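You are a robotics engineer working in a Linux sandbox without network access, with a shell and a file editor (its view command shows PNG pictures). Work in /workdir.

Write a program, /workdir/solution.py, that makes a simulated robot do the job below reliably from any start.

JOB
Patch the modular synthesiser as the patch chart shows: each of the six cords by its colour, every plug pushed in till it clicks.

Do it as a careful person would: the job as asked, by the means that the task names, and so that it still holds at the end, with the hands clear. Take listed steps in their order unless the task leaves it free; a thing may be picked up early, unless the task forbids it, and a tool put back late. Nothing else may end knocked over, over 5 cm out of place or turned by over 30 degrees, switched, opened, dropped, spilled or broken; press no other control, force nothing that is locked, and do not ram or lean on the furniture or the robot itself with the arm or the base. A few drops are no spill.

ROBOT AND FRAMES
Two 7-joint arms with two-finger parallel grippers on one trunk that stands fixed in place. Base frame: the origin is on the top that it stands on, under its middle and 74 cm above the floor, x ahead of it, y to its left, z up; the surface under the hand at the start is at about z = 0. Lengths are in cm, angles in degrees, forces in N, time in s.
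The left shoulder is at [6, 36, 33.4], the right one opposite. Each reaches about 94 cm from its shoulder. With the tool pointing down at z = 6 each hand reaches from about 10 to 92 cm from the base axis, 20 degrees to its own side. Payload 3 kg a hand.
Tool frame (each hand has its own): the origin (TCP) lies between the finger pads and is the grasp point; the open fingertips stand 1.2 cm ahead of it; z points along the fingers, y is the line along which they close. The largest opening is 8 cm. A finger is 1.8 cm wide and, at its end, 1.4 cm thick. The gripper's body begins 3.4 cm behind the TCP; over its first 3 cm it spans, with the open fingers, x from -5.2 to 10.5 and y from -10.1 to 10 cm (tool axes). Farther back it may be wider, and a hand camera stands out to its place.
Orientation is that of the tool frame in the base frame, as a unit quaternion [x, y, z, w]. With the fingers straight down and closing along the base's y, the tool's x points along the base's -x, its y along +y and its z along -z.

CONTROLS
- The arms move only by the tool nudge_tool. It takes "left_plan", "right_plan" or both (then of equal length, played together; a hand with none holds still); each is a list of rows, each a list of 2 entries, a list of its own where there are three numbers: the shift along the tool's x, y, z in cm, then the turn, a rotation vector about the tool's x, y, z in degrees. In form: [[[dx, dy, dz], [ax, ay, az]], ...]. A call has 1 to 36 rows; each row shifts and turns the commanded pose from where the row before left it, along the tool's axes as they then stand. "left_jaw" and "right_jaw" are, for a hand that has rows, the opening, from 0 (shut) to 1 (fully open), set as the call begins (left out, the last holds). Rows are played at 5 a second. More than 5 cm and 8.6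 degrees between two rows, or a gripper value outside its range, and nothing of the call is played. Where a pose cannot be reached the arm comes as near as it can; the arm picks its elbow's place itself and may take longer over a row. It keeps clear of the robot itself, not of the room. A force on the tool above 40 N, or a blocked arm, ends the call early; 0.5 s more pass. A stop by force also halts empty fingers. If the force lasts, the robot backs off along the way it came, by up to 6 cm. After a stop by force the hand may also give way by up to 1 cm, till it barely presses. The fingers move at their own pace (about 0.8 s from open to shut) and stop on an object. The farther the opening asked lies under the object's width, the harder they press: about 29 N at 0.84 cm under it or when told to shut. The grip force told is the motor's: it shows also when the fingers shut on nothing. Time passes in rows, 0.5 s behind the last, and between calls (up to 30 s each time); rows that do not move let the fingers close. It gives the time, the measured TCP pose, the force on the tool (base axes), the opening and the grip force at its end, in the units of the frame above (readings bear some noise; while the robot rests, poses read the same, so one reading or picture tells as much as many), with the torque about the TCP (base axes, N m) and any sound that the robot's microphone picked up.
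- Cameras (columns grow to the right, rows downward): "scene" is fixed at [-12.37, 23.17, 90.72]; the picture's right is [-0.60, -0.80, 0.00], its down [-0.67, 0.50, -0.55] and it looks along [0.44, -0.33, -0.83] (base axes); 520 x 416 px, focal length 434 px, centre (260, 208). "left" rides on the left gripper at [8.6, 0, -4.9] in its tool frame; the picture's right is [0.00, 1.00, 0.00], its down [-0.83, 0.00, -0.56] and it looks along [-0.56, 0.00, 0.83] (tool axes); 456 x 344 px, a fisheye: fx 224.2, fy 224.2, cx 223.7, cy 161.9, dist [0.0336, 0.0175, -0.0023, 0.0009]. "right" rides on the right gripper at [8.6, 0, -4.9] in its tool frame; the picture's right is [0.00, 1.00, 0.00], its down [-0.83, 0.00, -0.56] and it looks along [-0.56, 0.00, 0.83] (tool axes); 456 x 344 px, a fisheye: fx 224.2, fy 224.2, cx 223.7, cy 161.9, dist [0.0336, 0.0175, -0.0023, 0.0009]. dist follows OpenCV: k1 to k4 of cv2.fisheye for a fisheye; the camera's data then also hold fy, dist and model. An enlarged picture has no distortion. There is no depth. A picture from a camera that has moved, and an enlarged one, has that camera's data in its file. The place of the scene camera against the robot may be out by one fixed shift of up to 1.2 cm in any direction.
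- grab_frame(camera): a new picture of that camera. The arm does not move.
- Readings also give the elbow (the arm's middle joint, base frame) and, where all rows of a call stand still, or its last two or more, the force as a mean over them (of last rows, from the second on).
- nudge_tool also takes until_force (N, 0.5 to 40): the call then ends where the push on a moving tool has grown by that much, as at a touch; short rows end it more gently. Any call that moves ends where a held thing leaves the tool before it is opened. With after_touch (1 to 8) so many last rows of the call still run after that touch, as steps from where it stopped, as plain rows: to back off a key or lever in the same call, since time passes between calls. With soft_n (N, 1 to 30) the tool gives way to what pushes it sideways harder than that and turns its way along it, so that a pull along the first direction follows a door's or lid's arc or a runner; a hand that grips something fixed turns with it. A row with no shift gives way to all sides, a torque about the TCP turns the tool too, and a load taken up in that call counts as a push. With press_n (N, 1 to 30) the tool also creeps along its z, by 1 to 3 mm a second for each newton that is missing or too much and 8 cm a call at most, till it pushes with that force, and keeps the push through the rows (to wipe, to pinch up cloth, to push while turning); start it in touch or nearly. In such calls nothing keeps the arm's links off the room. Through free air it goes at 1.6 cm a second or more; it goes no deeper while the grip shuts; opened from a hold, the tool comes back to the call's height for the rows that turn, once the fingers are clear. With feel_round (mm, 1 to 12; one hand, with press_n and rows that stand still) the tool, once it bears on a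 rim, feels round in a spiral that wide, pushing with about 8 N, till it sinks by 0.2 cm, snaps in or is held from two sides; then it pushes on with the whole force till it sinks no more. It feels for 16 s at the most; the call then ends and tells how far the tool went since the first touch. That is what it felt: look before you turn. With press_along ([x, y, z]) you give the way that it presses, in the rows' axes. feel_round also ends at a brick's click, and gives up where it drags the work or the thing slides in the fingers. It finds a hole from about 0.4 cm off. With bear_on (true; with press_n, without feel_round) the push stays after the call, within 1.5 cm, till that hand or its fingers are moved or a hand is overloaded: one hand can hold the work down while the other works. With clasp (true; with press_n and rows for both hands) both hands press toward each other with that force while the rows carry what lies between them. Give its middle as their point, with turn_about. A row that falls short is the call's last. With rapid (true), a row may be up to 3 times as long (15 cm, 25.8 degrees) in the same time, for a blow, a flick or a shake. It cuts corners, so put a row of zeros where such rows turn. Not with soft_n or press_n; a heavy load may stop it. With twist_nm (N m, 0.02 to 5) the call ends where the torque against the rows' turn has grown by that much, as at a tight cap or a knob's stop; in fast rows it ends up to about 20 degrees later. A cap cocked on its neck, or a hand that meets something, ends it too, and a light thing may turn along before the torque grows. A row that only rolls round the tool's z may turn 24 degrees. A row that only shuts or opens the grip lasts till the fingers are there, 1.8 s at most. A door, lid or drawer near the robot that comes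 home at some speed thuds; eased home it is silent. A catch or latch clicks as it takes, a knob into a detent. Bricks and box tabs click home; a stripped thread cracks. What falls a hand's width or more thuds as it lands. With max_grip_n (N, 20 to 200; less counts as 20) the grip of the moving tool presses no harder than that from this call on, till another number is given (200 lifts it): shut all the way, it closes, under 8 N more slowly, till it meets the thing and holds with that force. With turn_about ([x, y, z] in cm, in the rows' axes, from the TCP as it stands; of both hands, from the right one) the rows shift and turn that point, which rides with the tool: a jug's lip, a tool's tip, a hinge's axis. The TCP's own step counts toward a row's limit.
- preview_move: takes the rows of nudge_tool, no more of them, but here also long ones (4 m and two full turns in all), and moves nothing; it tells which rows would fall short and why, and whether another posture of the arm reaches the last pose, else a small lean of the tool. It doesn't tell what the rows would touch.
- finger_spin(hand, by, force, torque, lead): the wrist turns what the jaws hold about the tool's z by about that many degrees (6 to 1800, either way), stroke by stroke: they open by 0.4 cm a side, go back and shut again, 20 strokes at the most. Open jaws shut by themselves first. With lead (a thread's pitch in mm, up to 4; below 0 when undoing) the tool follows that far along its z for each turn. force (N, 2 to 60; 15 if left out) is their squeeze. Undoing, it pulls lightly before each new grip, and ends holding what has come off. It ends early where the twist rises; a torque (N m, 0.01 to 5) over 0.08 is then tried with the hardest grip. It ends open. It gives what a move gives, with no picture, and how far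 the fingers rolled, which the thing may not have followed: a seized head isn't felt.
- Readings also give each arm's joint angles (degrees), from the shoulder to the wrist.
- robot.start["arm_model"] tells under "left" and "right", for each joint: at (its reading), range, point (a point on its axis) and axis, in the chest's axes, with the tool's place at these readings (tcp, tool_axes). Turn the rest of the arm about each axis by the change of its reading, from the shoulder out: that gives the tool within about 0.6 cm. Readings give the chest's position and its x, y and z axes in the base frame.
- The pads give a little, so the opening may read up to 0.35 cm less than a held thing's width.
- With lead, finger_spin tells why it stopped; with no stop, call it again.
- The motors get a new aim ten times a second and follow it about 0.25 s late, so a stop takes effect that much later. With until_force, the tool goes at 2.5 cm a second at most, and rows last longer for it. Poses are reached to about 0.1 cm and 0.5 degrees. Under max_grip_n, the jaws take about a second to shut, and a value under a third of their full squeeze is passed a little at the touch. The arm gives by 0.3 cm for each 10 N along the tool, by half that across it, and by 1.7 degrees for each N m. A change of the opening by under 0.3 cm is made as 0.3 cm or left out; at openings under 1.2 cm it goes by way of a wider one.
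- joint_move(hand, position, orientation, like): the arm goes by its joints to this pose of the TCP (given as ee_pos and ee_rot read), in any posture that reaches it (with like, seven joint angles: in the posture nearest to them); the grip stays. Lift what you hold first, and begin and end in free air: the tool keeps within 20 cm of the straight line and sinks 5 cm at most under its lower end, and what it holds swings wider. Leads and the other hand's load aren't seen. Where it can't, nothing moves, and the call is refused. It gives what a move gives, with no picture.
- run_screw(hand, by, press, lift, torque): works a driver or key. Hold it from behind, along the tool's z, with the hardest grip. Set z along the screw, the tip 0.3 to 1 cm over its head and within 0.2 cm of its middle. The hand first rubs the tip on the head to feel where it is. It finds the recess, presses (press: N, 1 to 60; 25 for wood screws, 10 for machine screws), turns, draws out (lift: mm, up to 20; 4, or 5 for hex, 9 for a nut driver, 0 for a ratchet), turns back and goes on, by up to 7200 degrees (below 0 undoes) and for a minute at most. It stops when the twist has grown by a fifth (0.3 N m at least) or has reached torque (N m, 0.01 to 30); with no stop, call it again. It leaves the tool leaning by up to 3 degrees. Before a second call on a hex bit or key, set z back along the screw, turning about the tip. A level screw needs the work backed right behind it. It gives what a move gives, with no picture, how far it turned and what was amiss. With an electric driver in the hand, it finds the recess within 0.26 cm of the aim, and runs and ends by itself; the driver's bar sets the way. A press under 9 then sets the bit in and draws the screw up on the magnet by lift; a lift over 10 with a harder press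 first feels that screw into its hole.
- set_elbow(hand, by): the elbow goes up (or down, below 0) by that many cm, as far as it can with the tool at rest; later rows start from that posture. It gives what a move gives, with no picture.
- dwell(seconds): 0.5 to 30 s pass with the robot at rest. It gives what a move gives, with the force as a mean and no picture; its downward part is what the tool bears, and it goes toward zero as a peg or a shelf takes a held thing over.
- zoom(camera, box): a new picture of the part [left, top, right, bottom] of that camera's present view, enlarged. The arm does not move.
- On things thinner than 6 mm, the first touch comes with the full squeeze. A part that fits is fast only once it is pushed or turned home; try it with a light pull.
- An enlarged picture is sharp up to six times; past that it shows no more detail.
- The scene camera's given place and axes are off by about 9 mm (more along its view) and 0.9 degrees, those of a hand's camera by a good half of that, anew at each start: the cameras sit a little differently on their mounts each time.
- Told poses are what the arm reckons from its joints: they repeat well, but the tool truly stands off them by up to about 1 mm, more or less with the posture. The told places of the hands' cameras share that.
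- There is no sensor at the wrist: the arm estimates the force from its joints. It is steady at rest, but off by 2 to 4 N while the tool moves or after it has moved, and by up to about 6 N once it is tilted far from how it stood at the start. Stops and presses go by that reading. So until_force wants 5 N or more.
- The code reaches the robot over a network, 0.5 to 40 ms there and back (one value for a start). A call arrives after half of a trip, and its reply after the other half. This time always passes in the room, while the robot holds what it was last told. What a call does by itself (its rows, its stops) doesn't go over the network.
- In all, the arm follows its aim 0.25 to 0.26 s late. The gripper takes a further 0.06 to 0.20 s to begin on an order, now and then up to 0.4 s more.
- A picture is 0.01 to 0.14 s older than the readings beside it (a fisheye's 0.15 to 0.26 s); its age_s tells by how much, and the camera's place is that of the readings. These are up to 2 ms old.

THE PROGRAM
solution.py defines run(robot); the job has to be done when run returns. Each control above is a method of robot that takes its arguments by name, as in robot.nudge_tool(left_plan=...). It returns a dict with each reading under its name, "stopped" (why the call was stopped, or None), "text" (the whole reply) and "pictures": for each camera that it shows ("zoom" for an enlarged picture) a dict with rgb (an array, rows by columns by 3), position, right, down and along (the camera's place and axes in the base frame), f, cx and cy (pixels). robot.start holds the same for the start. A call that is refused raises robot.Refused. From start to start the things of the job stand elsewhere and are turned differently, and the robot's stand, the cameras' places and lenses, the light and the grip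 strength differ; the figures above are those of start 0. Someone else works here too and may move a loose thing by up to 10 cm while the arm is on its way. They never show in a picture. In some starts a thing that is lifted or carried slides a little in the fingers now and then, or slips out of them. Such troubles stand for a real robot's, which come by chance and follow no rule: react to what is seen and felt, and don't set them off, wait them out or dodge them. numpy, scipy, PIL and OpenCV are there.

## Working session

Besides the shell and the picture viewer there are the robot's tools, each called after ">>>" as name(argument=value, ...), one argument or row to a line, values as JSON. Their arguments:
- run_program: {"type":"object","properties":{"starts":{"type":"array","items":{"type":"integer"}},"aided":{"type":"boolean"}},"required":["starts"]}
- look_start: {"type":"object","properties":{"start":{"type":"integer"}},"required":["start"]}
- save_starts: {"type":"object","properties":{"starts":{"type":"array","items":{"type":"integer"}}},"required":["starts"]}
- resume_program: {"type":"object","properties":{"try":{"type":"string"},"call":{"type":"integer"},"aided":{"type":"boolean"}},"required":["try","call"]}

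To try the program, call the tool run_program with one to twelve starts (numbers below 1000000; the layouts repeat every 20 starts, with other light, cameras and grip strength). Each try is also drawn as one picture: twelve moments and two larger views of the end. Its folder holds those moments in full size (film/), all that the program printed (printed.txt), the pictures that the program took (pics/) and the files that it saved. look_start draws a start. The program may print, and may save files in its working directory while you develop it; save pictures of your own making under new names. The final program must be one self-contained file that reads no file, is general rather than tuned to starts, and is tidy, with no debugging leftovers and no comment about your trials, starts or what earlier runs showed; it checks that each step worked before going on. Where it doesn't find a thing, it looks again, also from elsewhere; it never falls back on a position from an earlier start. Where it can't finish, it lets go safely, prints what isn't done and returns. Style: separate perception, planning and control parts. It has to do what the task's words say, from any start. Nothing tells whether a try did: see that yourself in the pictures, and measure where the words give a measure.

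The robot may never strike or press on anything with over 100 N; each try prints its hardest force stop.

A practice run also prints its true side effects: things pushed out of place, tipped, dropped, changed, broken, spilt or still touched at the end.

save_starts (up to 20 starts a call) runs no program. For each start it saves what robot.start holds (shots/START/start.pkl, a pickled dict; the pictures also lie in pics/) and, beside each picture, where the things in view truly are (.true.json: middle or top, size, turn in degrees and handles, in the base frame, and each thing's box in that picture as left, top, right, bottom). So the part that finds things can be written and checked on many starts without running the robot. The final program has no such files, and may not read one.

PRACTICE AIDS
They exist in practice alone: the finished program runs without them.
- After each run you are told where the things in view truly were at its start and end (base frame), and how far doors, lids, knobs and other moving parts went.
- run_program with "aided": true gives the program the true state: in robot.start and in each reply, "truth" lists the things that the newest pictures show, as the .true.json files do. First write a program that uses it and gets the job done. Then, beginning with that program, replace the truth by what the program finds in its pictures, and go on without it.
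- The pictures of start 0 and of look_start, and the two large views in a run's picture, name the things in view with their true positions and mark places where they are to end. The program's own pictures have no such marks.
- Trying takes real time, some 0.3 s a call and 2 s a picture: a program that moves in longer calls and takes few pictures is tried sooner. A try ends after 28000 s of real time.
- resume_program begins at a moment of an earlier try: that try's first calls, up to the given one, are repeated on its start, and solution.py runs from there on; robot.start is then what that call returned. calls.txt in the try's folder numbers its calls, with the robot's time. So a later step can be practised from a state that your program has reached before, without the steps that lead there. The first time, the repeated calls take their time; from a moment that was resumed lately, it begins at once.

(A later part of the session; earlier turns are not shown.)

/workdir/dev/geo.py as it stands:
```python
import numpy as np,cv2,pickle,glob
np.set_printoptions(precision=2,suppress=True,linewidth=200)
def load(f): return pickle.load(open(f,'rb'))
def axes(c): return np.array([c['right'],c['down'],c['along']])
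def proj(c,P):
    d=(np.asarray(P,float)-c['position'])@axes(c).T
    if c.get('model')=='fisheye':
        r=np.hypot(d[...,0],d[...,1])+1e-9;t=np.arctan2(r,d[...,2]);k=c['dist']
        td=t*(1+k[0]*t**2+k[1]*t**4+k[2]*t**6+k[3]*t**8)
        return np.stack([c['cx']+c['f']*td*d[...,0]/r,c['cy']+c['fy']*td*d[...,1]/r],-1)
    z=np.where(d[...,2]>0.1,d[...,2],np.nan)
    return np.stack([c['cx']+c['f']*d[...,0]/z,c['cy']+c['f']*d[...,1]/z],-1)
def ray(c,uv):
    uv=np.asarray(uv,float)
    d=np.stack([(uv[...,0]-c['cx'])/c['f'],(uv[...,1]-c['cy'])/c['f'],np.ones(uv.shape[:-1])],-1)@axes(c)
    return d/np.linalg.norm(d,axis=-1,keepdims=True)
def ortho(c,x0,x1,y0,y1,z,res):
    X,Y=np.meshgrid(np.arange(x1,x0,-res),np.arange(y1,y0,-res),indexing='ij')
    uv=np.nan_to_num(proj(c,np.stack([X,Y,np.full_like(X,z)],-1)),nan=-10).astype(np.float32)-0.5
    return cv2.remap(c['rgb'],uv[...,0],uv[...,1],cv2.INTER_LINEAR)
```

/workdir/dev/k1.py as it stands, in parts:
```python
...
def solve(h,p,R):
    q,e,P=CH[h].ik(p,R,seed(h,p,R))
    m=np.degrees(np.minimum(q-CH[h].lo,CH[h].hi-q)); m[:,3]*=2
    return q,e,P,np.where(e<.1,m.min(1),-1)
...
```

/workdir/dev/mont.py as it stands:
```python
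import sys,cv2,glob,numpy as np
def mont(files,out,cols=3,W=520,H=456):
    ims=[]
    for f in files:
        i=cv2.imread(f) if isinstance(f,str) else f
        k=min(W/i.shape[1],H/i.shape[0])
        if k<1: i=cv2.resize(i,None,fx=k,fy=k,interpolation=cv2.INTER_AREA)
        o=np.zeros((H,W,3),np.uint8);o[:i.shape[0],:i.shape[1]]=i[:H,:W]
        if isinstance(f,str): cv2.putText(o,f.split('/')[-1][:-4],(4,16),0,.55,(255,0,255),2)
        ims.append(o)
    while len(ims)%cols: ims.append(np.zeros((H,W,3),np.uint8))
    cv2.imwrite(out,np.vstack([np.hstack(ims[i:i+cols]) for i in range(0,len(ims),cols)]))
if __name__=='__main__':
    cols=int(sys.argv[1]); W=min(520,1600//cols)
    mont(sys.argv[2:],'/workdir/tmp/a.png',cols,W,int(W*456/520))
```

View /workdir/tmp/a.png

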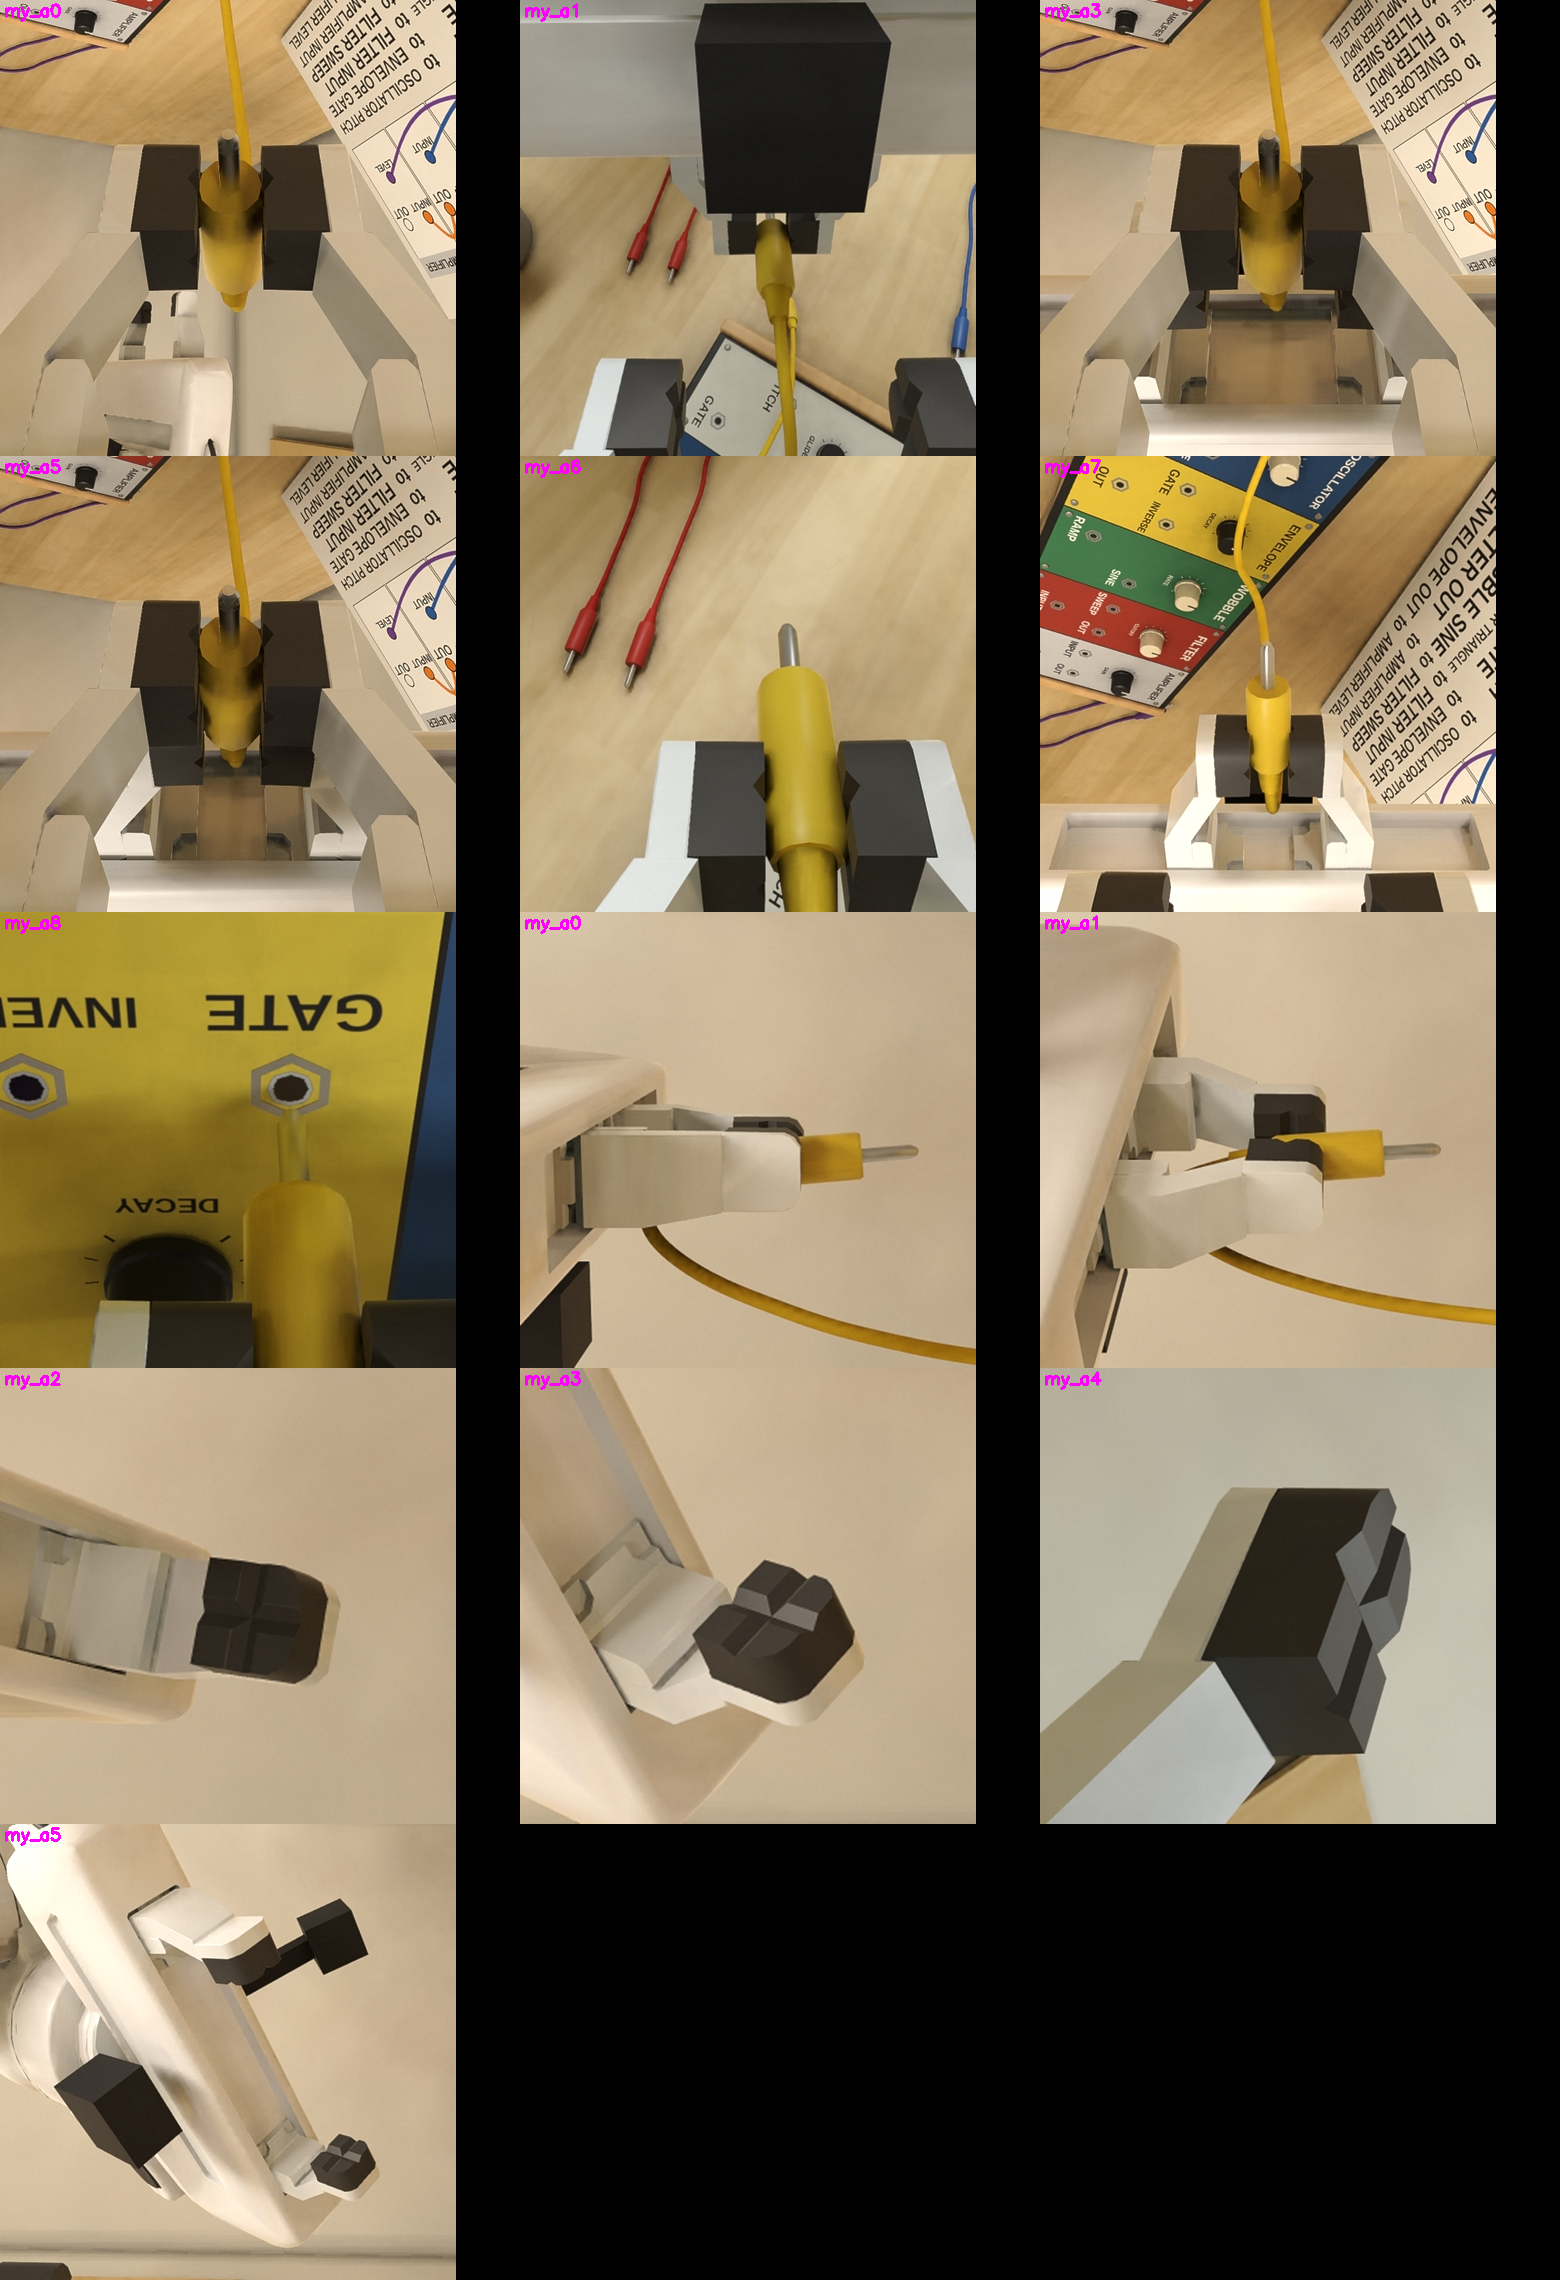

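```bash
cd /workdir && python3 - <<'E'
import json,glob,numpy as np
names=set()
for s in range(20):
    T=[]
    for f in glob.glob(f'/workdir/shots/{s}/pics/*.true.json'):
        for t in json.load(open(f))['things']:
            names.add(t['name'])
            if 'plug' in t['name'] and (t['name'],t['centre']) not in T: T.append((t['name'],t['centre']))
    print(s,len(T),' '.join(f"{n[0]}({c[0]:.0f},{c[1]:.0f})" for n,c in T))
print(names)
E
cat runs/013_start0/calls.txt | cut -c1-200 | tail -32; cat runs/013_start0/printed.txt | tail; grep -n jm dev/e4.py; ls pics | head
```

```text
0 11 r(14,7) r(17,8) y(27,13) y(31,13) b(42,14) b(46,15) g(18,-44) o(24,-47) o(28,-47) p(40,-44) p(43,-45)
1 10 r(15,-3) r(18,-2) y(25,10) y(29,9) b(39,6) b(43,7) g(10,-46) g(14,-48) o(23,-43) o(27,-42)
2 10 r(20,36) r(24,34) y(29,45) y(32,44) b(47,32) b(51,32) g(14,-9) g(18,-11) o(30,-14) o(34,-15)
3 11 r(12,-1) r(15,1) y(23,9) y(27,10) b(41,12) b(44,14) g(19,-44) g(23,-44) o(27,-42) o(31,-43) p(39,-49)
4 11 r(14,6) r(17,8) y(29,16) y(32,15) b(46,9) b(49,11) g(21,-47) o(26,-43) o(29,-45) p(36,-46) p(40,-44)
5 10 r(18,8) r(22,8) y(26,10) y(30,10) b(47,13) b(50,14) g(13,-45) g(16,-43) o(30,-44) o(33,-46)
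6 10 r(22,19) r(26,20) y(30,20) y(34,19) b(43,23) b(46,25) g(20,-25) g(24,-25) o(28,-35) o(32,-35)
7 10 r(17,21) r(20,19) y(30,24) y(34,23) b(45,17) b(49,16) g(20,-32) g(24,-31) o(30,-34) o(34,-36)
8 10 r(10,5) r(14,6) y(20,4) y(24,4) b(39,13) b(43,13) g(16,-43) g(20,-42) o(26,-42) o(30,-44)
9 10 r(18,10) r(22,9) y(28,9) y(32,9) b(43,8) b(46,6) g(12,-46) g(16,-44) o(18,-37) o(22,-35)
10 10 r(8,6) r(12,8) y(31,11) y(35,11) b(46,6) b(50,7) g(22,-41) g(26,-42) o(30,-45) o(34,-44)
11 10 r(20,12) r(24,10) y(29,18) y(33,18) b(40,19) b(43,23) g(17,-29) g(21,-29) o(20,-39) o(24,-40)
12 10 r(12,-1) r(16,1) y(25,10) y(29,10) b(36,16) b(40,16) g(20,-42) g(24,-43) o(30,-47) o(34,-47)
13 10 r(9,6) r(13,7) y(29,8) y(33,8) b(39,10) b(43,12) g(22,-42) o(27,-43) o(31,-43) p(45,-42)
14 10 r(20,41) r(23,42) y(27,41) y(31,41) b(38,43) b(42,43) g(10,-6) g(13,-9) o(20,-7) o(15,-6)
15 10 r(12,11) r(15,10) y(31,18) y(35,18) b(43,15) b(46,13) g(22,-43) g(26,-42) o(20,-31) o(24,-29)
16 10 r(9,6) r(13,5) y(20,-2) y(24,-2) b(40,12) b(44,10) g(20,-45) g(24,-45) o(30,-49) o(34,-49)
17 10 r(10,6) r(14,6) y(26,9) y(30,10) b(42,13) b(45,15) g(17,-41) g(21,-40) o(30,-49) o(34,-48)
18 10 r(16,11) r(19,9) y(28,19) y(32,18) b(41,24) b(45,23) g(17,-38) g(21,-37) o(28,-34) o(31,-32)
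19 10 r(19,25) r(23,24) y(25,17) y(29,19) b(42,19) b(46,18) g(17,-27) g(21,-27) o(29,-38) o(32,-40)
{'green patch cord', 'yellow patch cord', 'yellow patch plug', 'purple patch plug', 'blue patch plug', 'orange patch plug', 'red patch plug', 'orange patch cord', 'red patch cord', 'blue patch cord', 'green patch plug', 'purple patch cord'}
81 97.2 s grab_frame
82 98.5 s dwell
83 98.5 s grab_frame
84 99.7 s dwell
85 99.7 s grab_frame
86 100.9 s dwell
87 100.9 s grab_frame
88 102.1 s dwell
89 102.2 s grab_frame
90 103.5 s joint_move
91 108.3 s joint_move
92 108.3 s grab_frame
93 109.5 s dwell
94 109.5 s grab_frame
95 110.8 s dwell
96 110.8 s grab_frame
97 112.0 s dwell
98 112.0 s grab_frame
99 113.2 s dwell
100 113.2 s grab_frame
101 116.2 s nudge_tool
102 116.2 s grab_frame
103 116.2 s zoom
104 117.7 s nudge_tool
105 117.7 s grab_frame
106 117.8 s zoom
107 119.4 s nudge_tool
108 119.4 s grab_frame
109 119.4 s zoom
110 122.4 s nudge_tool
111 122.4 s grab_frame
112 122.4 s zoom
14:    t=g.r['time_s']; g.jm('right',[30,-8,52],rz(-40)@D,like=[20,-30,0,120,0,90,60]); log(g.r['text'][-300:])
18:    g.jm('right',[30,-8,52],rz(-40)@D,like=[0,-30,40,120,30,90,60])
19:    g.jm('right',[35,-45,52],rz(90)@D,like=[-20,-30,0,120,0,90,-100])
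```

```bash
cd /workdir && python3 dev/mont.py 4 shots/{0,1,2,5}/pics/000_{left,right}.png runs/013_start0/my_c*.png
```

```text
(no output)
```

View /workdir/tmp/a.png

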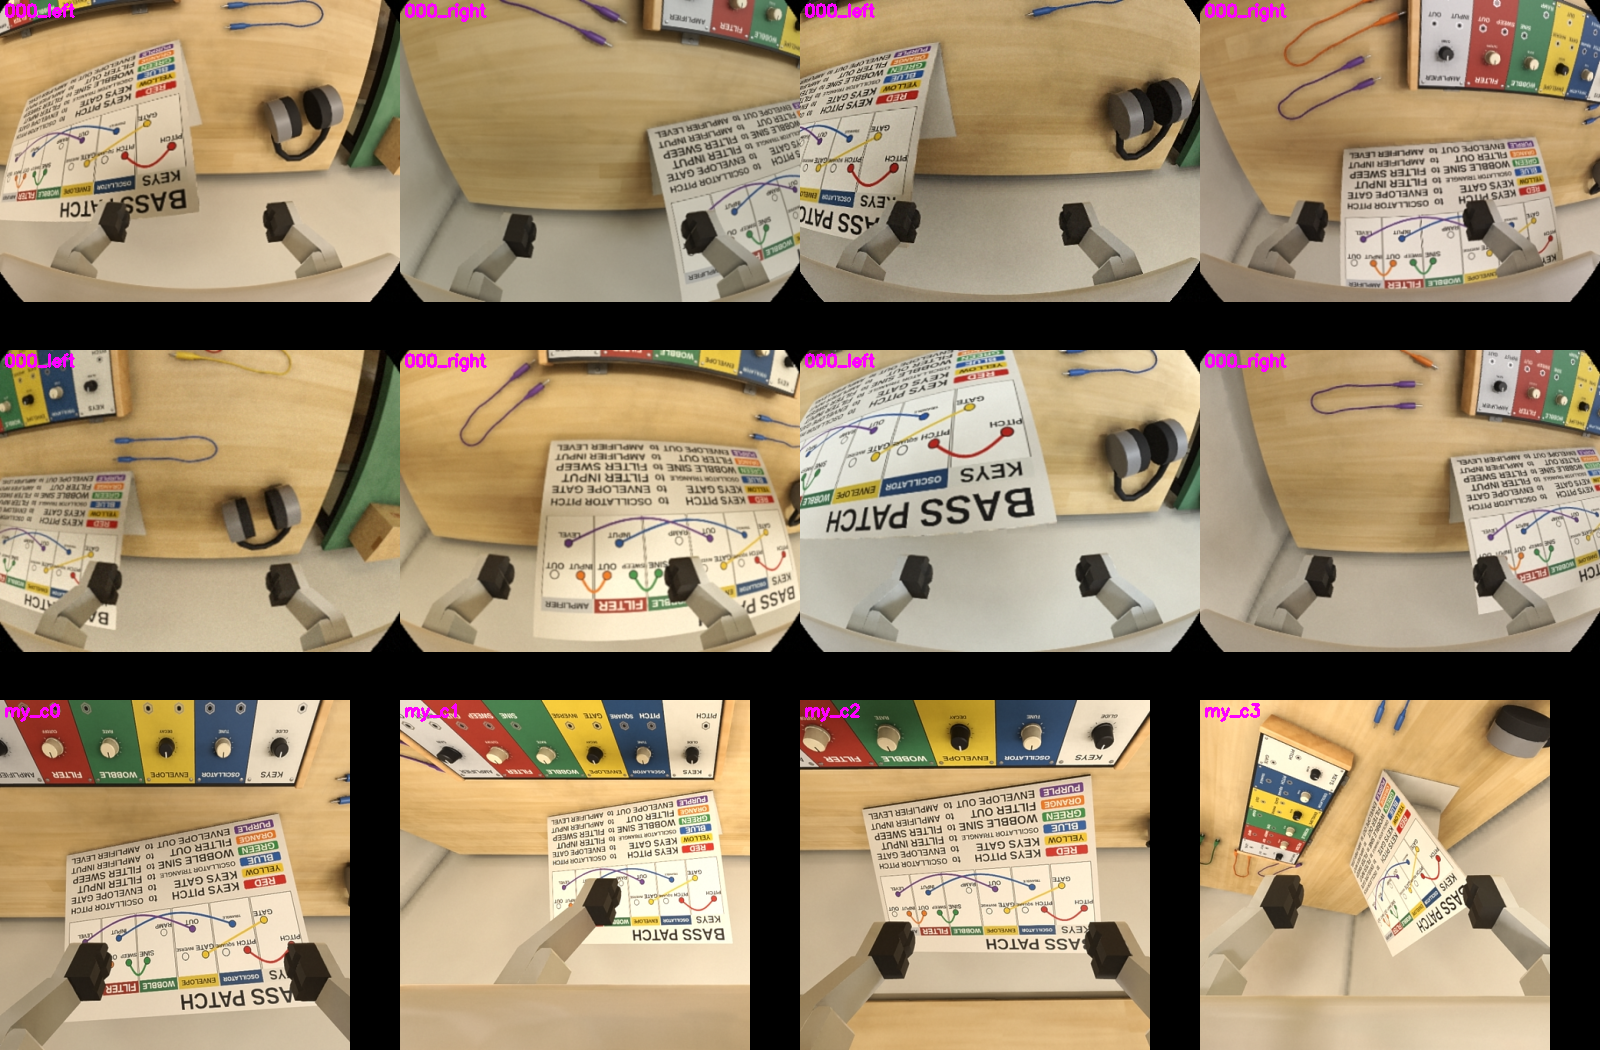

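```bash
cd /workdir/dev && cat > ch0.py <<'E'
from geo import *
from scipy.optimize import least_squares
from scipy.spatial.transform import Rotation as Rot
C=[load(f'../runs/013_start0/c{i}.pkl') for i in range(4)]
k=456/350
# corners read from the montage: bottom-left, bottom-right, top-left
obs={0:[(280,814-700),(67,855-700),None],1:[(713-400,791-700),(548-400,816-700),(732-400,943-700)],2:[(1090-800,775-700),(864-800,807-700),(1104-800,951-700)],3:[(1383-1200,771-700),None,None]}
def tri(j):
    A=0;b=0
    for i,o in obs.items():
        if o[j] is None: continue
        r=ray(C[i],np.array(o[j])*k);M=np.eye(3)-np.outer(r,r);A=A+M;b=b+M@C[i]['position']
    return np.linalg.solve(A,b)
P=[tri(j) for j in range(3)];print(P,np.linalg.norm(P[1]-P[0]),np.linalg.norm(P[2]-P[0]))
u=(P[1]-P[0]);W=np.linalg.norm(u);u/=W;v=P[2]-P[0];v-=u*(v@u);H=np.linalg.norm(v);v/=H
print('u',u,'v',v,np.degrees(np.arccos(v[2])))
a,b=np.meshgrid(np.arange(-2,W+2,.05),np.arange(H+2,-2,-.05))
out=[]
for c in C[:3:2]:
    uv=np.nan_to_num(proj(c,P[0]+a[...,None]*u+b[...,None]*v)).astype(np.float32)-.5
    out.append(cv2.remap(c['rgb'],uv[...,0],uv[...,1],cv2.INTER_CUBIC))
cv2.imwrite('../tmp/a.png',np.hstack(out)[:,:,::-1])
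for s in range(20):
    st=load(f'../shots/{s}/start.pkl'); print(s,st['left_ee_pos'],st['left_ee_rot'],st['right_ee_pos'],st['right_ee_rot'],st['chest position'],st['arm_model']['left']['point'][0], round(st['pictures']['left']['f']),round(st['pictures']['right']['f']),st['pictures']['left']['rgb'].shape, (st['pictures']['left']['position']-st['left_ee_pos']))
E
python3 ch0.py
```

```text
[array([49.28,  4.03,  0.91]), array([ 60.44, -37.1 ,  -0.54]), array([63.53,  7.66, 26.26])] 42.64795412274859 29.306661601761192
u [ 0.26 -0.96 -0.03] v [0.49 0.1  0.86] 30.18458989824079
0 [55.04, 7.46, 33.77] [0.0, 1.0, 0.0, 0.0] [50.01, -44.87, 26.19] [0.0, 1.0, 0.0, 0.0] [-0.01, 0.02, 33.39] [6.0, 36.0, 0.0] 224 224 (344, 456, 3) [-8.6  -0.05  4.86]
1 [53.91, -0.16, 29.15] [-0.001, 1.0, 0.0, 0.0] [36.39, -40.79, 26.7] [0.0, 1.0, 0.001, 0.0] [0.02, 0.0, 33.41] [6.0, 36.0, 0.0] 224 224 (344, 456, 3) [-8.67  0.01  4.87]
2 [44.65, 46.18, 31.08] [0.0, 1.0, 0.0, 0.0] [51.57, -1.43, 28.42] [0.0, 1.0, 0.0, 0.0] [-0.0, 0.01, 33.41] [6.0, 36.0, 0.0] 224 224 (344, 456, 3) [-8.59  0.07  4.84]
3 [54.08, 4.14, 33.9] [0.0, 1.0, 0.0, 0.0] [51.3, -46.43, 27.53] [0.0, 1.0, 0.0, 0.0] [-0.01, -0.0, 33.41] [6.0, 36.0, 0.0] 224 224 (344, 456, 3) [-8.59  0.05  4.86]
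4 [48.46, -1.4, 36.17] [0.0, 1.0, 0.0, 0.0] [52.62, -43.37, 30.13] [0.0, 1.0, 0.0, 0.0] [-0.0, 0.01, 33.39] [6.0, 36.0, 0.0] 224 224 (344, 456, 3) [-8.56 -0.07  4.86]
5 [60.31, 0.5, 31.16] [0.0, 1.0, 0.0, 0.0] [44.72, -50.09, 32.44] [-0.002, 1.0, -0.001, 0.0] [0.01, -0.01, 33.4] [6.0, 36.0, 0.0] 224 224 (344, 456, 3) [-8.63  0.04  4.86]
6 [66.49, 15.58, 27.57] [0.0, 1.0, 0.0, 0.001] [47.71, -29.24, 29.65] [0.001, 1.0, 0.0, -0.001] [-0.01, 0.01, 33.41] [6.0, 36.0, 0.0] 224 224 (344, 456, 3) [-8.66 -0.04  4.83]
7 [60.59, 20.55, 26.35] [-0.001, 1.0, 0.0, 0.0] [55.56, -35.13, 29.89] [-0.002, 1.0, 0.0, 0.002] [0.01, -0.01, 33.39] [6.0, 36.0, 0.0] 224 224 (344, 456, 3) [-8.66 -0.02  4.87]
8 [53.95, 3.43, 31.17] [0.0, 1.0, 0.0, 0.0] [43.47, -48.95, 27.02] [0.001, 1.0, 0.0, -0.001] [-0.01, 0.01, 33.4] [6.0, 36.0, 0.0] 224 224 (344, 456, 3) [-8.68  0.    4.89]
9 [65.67, 4.81, 26.87] [0.0, 1.0, 0.0, 0.0] [41.94, -40.88, 34.97] [-0.001, 1.0, 0.0, 0.0] [-0.01, 0.0, 33.39] [6.0, 36.0, 0.0] 224 224 (344, 456, 3) [-8.66 -0.01  4.85]
10 [59.94, 4.1, 31.78] [0.0, 1.0, 0.0, 0.0] [42.75, -42.76, 34.83] [0.0, 1.0, 0.0, 0.0] [0.0, -0.0, 33.39] [6.0, 36.0, 0.0] 224 224 (344, 456, 3) [-8.64  0.02  4.86]
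11 [54.55, 9.87, 31.15] [0.0, 1.0, -0.001, 0.001] [49.79, -38.46, 33.67] [0.0, 1.0, -0.001, -0.001] [0.0, -0.01, 33.39] [6.0, 36.0, 0.0] 224 224 (344, 456, 3) [-8.55 -0.06  4.84]
12 [61.72, 9.74, 31.81] [0.001, 1.0, 0.001, -0.001] [53.25, -38.59, 27.55] [0.0, 1.0, 0.0, 0.0] [0.0, -0.01, 33.41] [6.0, 36.0, 0.0] 224 224 (344, 456, 3) [-8.56 -0.05  4.86]
13 [55.61, 6.17, 31.6] [0.0, 1.0, 0.0, 0.0] [52.62, -45.41, 33.34] [0.0, 1.0, 0.0, 0.0] [0.0, -0.01, 33.4] [6.0, 36.0, 0.0] 224 224 (344, 456, 3) [-8.63  0.04  4.86]
14 [41.38, 52.87, 36.05] [0.0, 1.0, 0.0, 0.0] [54.85, 4.25, 26.27] [0.0, 1.0, 0.0, 0.0] [0.02, -0.02, 33.41] [6.0, 36.0, 0.0] 224 224 (344, 456, 3) [-8.54  0.04  4.86]
15 [55.79, 4.55, 30.26] [0.0, 1.0, 0.0, 0.0] [44.44, -32.18, 27.53] [0.001, 1.0, -0.001, 0.0] [0.02, 0.01, 33.41] [6.0, 36.0, 0.0] 224 224 (344, 456, 3) [-8.63 -0.04  4.86]
16 [61.3, -2.05, 25.97] [0.0, 1.0, 0.0, 0.0] [37.65, -35.51, 35.26] [0.0, 1.0, 0.0, 0.0] [0.0, -0.0, 33.39] [6.0, 36.0, 0.0] 224 224 (344, 456, 3) [-8.64 -0.01  4.84]
17 [55.92, 4.91, 26.12] [0.0, 1.0, 0.0, 0.0] [47.58, -48.3, 30.77] [0.001, 1.0, 0.001, 0.001] [-0.02, -0.01, 33.4] [6.0, 36.0, 0.0] 224 224 (344, 456, 3) [-8.52 -0.02  4.86]
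18 [66.07, 17.96, 27.77] [0.001, 1.0, 0.0, 0.0] [61.08, -26.25, 29.21] [0.0, 1.0, 0.0, 0.0] [-0.02, -0.01, 33.39] [6.0, 36.0, 0.0] 224 224 (344, 456, 3) [-8.64  0.01  4.85]
19 [55.65, 20.28, 26.22] [0.0, 1.0, 0.0, 0.0] [45.55, -26.51, 36.51] [0.0, 1.0, 0.0, 0.0] [-0.01, -0.01, 33.4] [6.0, 36.0, 0.0] 224 224 (344, 456, 3) [-8.63 -0.02  4.88]
```

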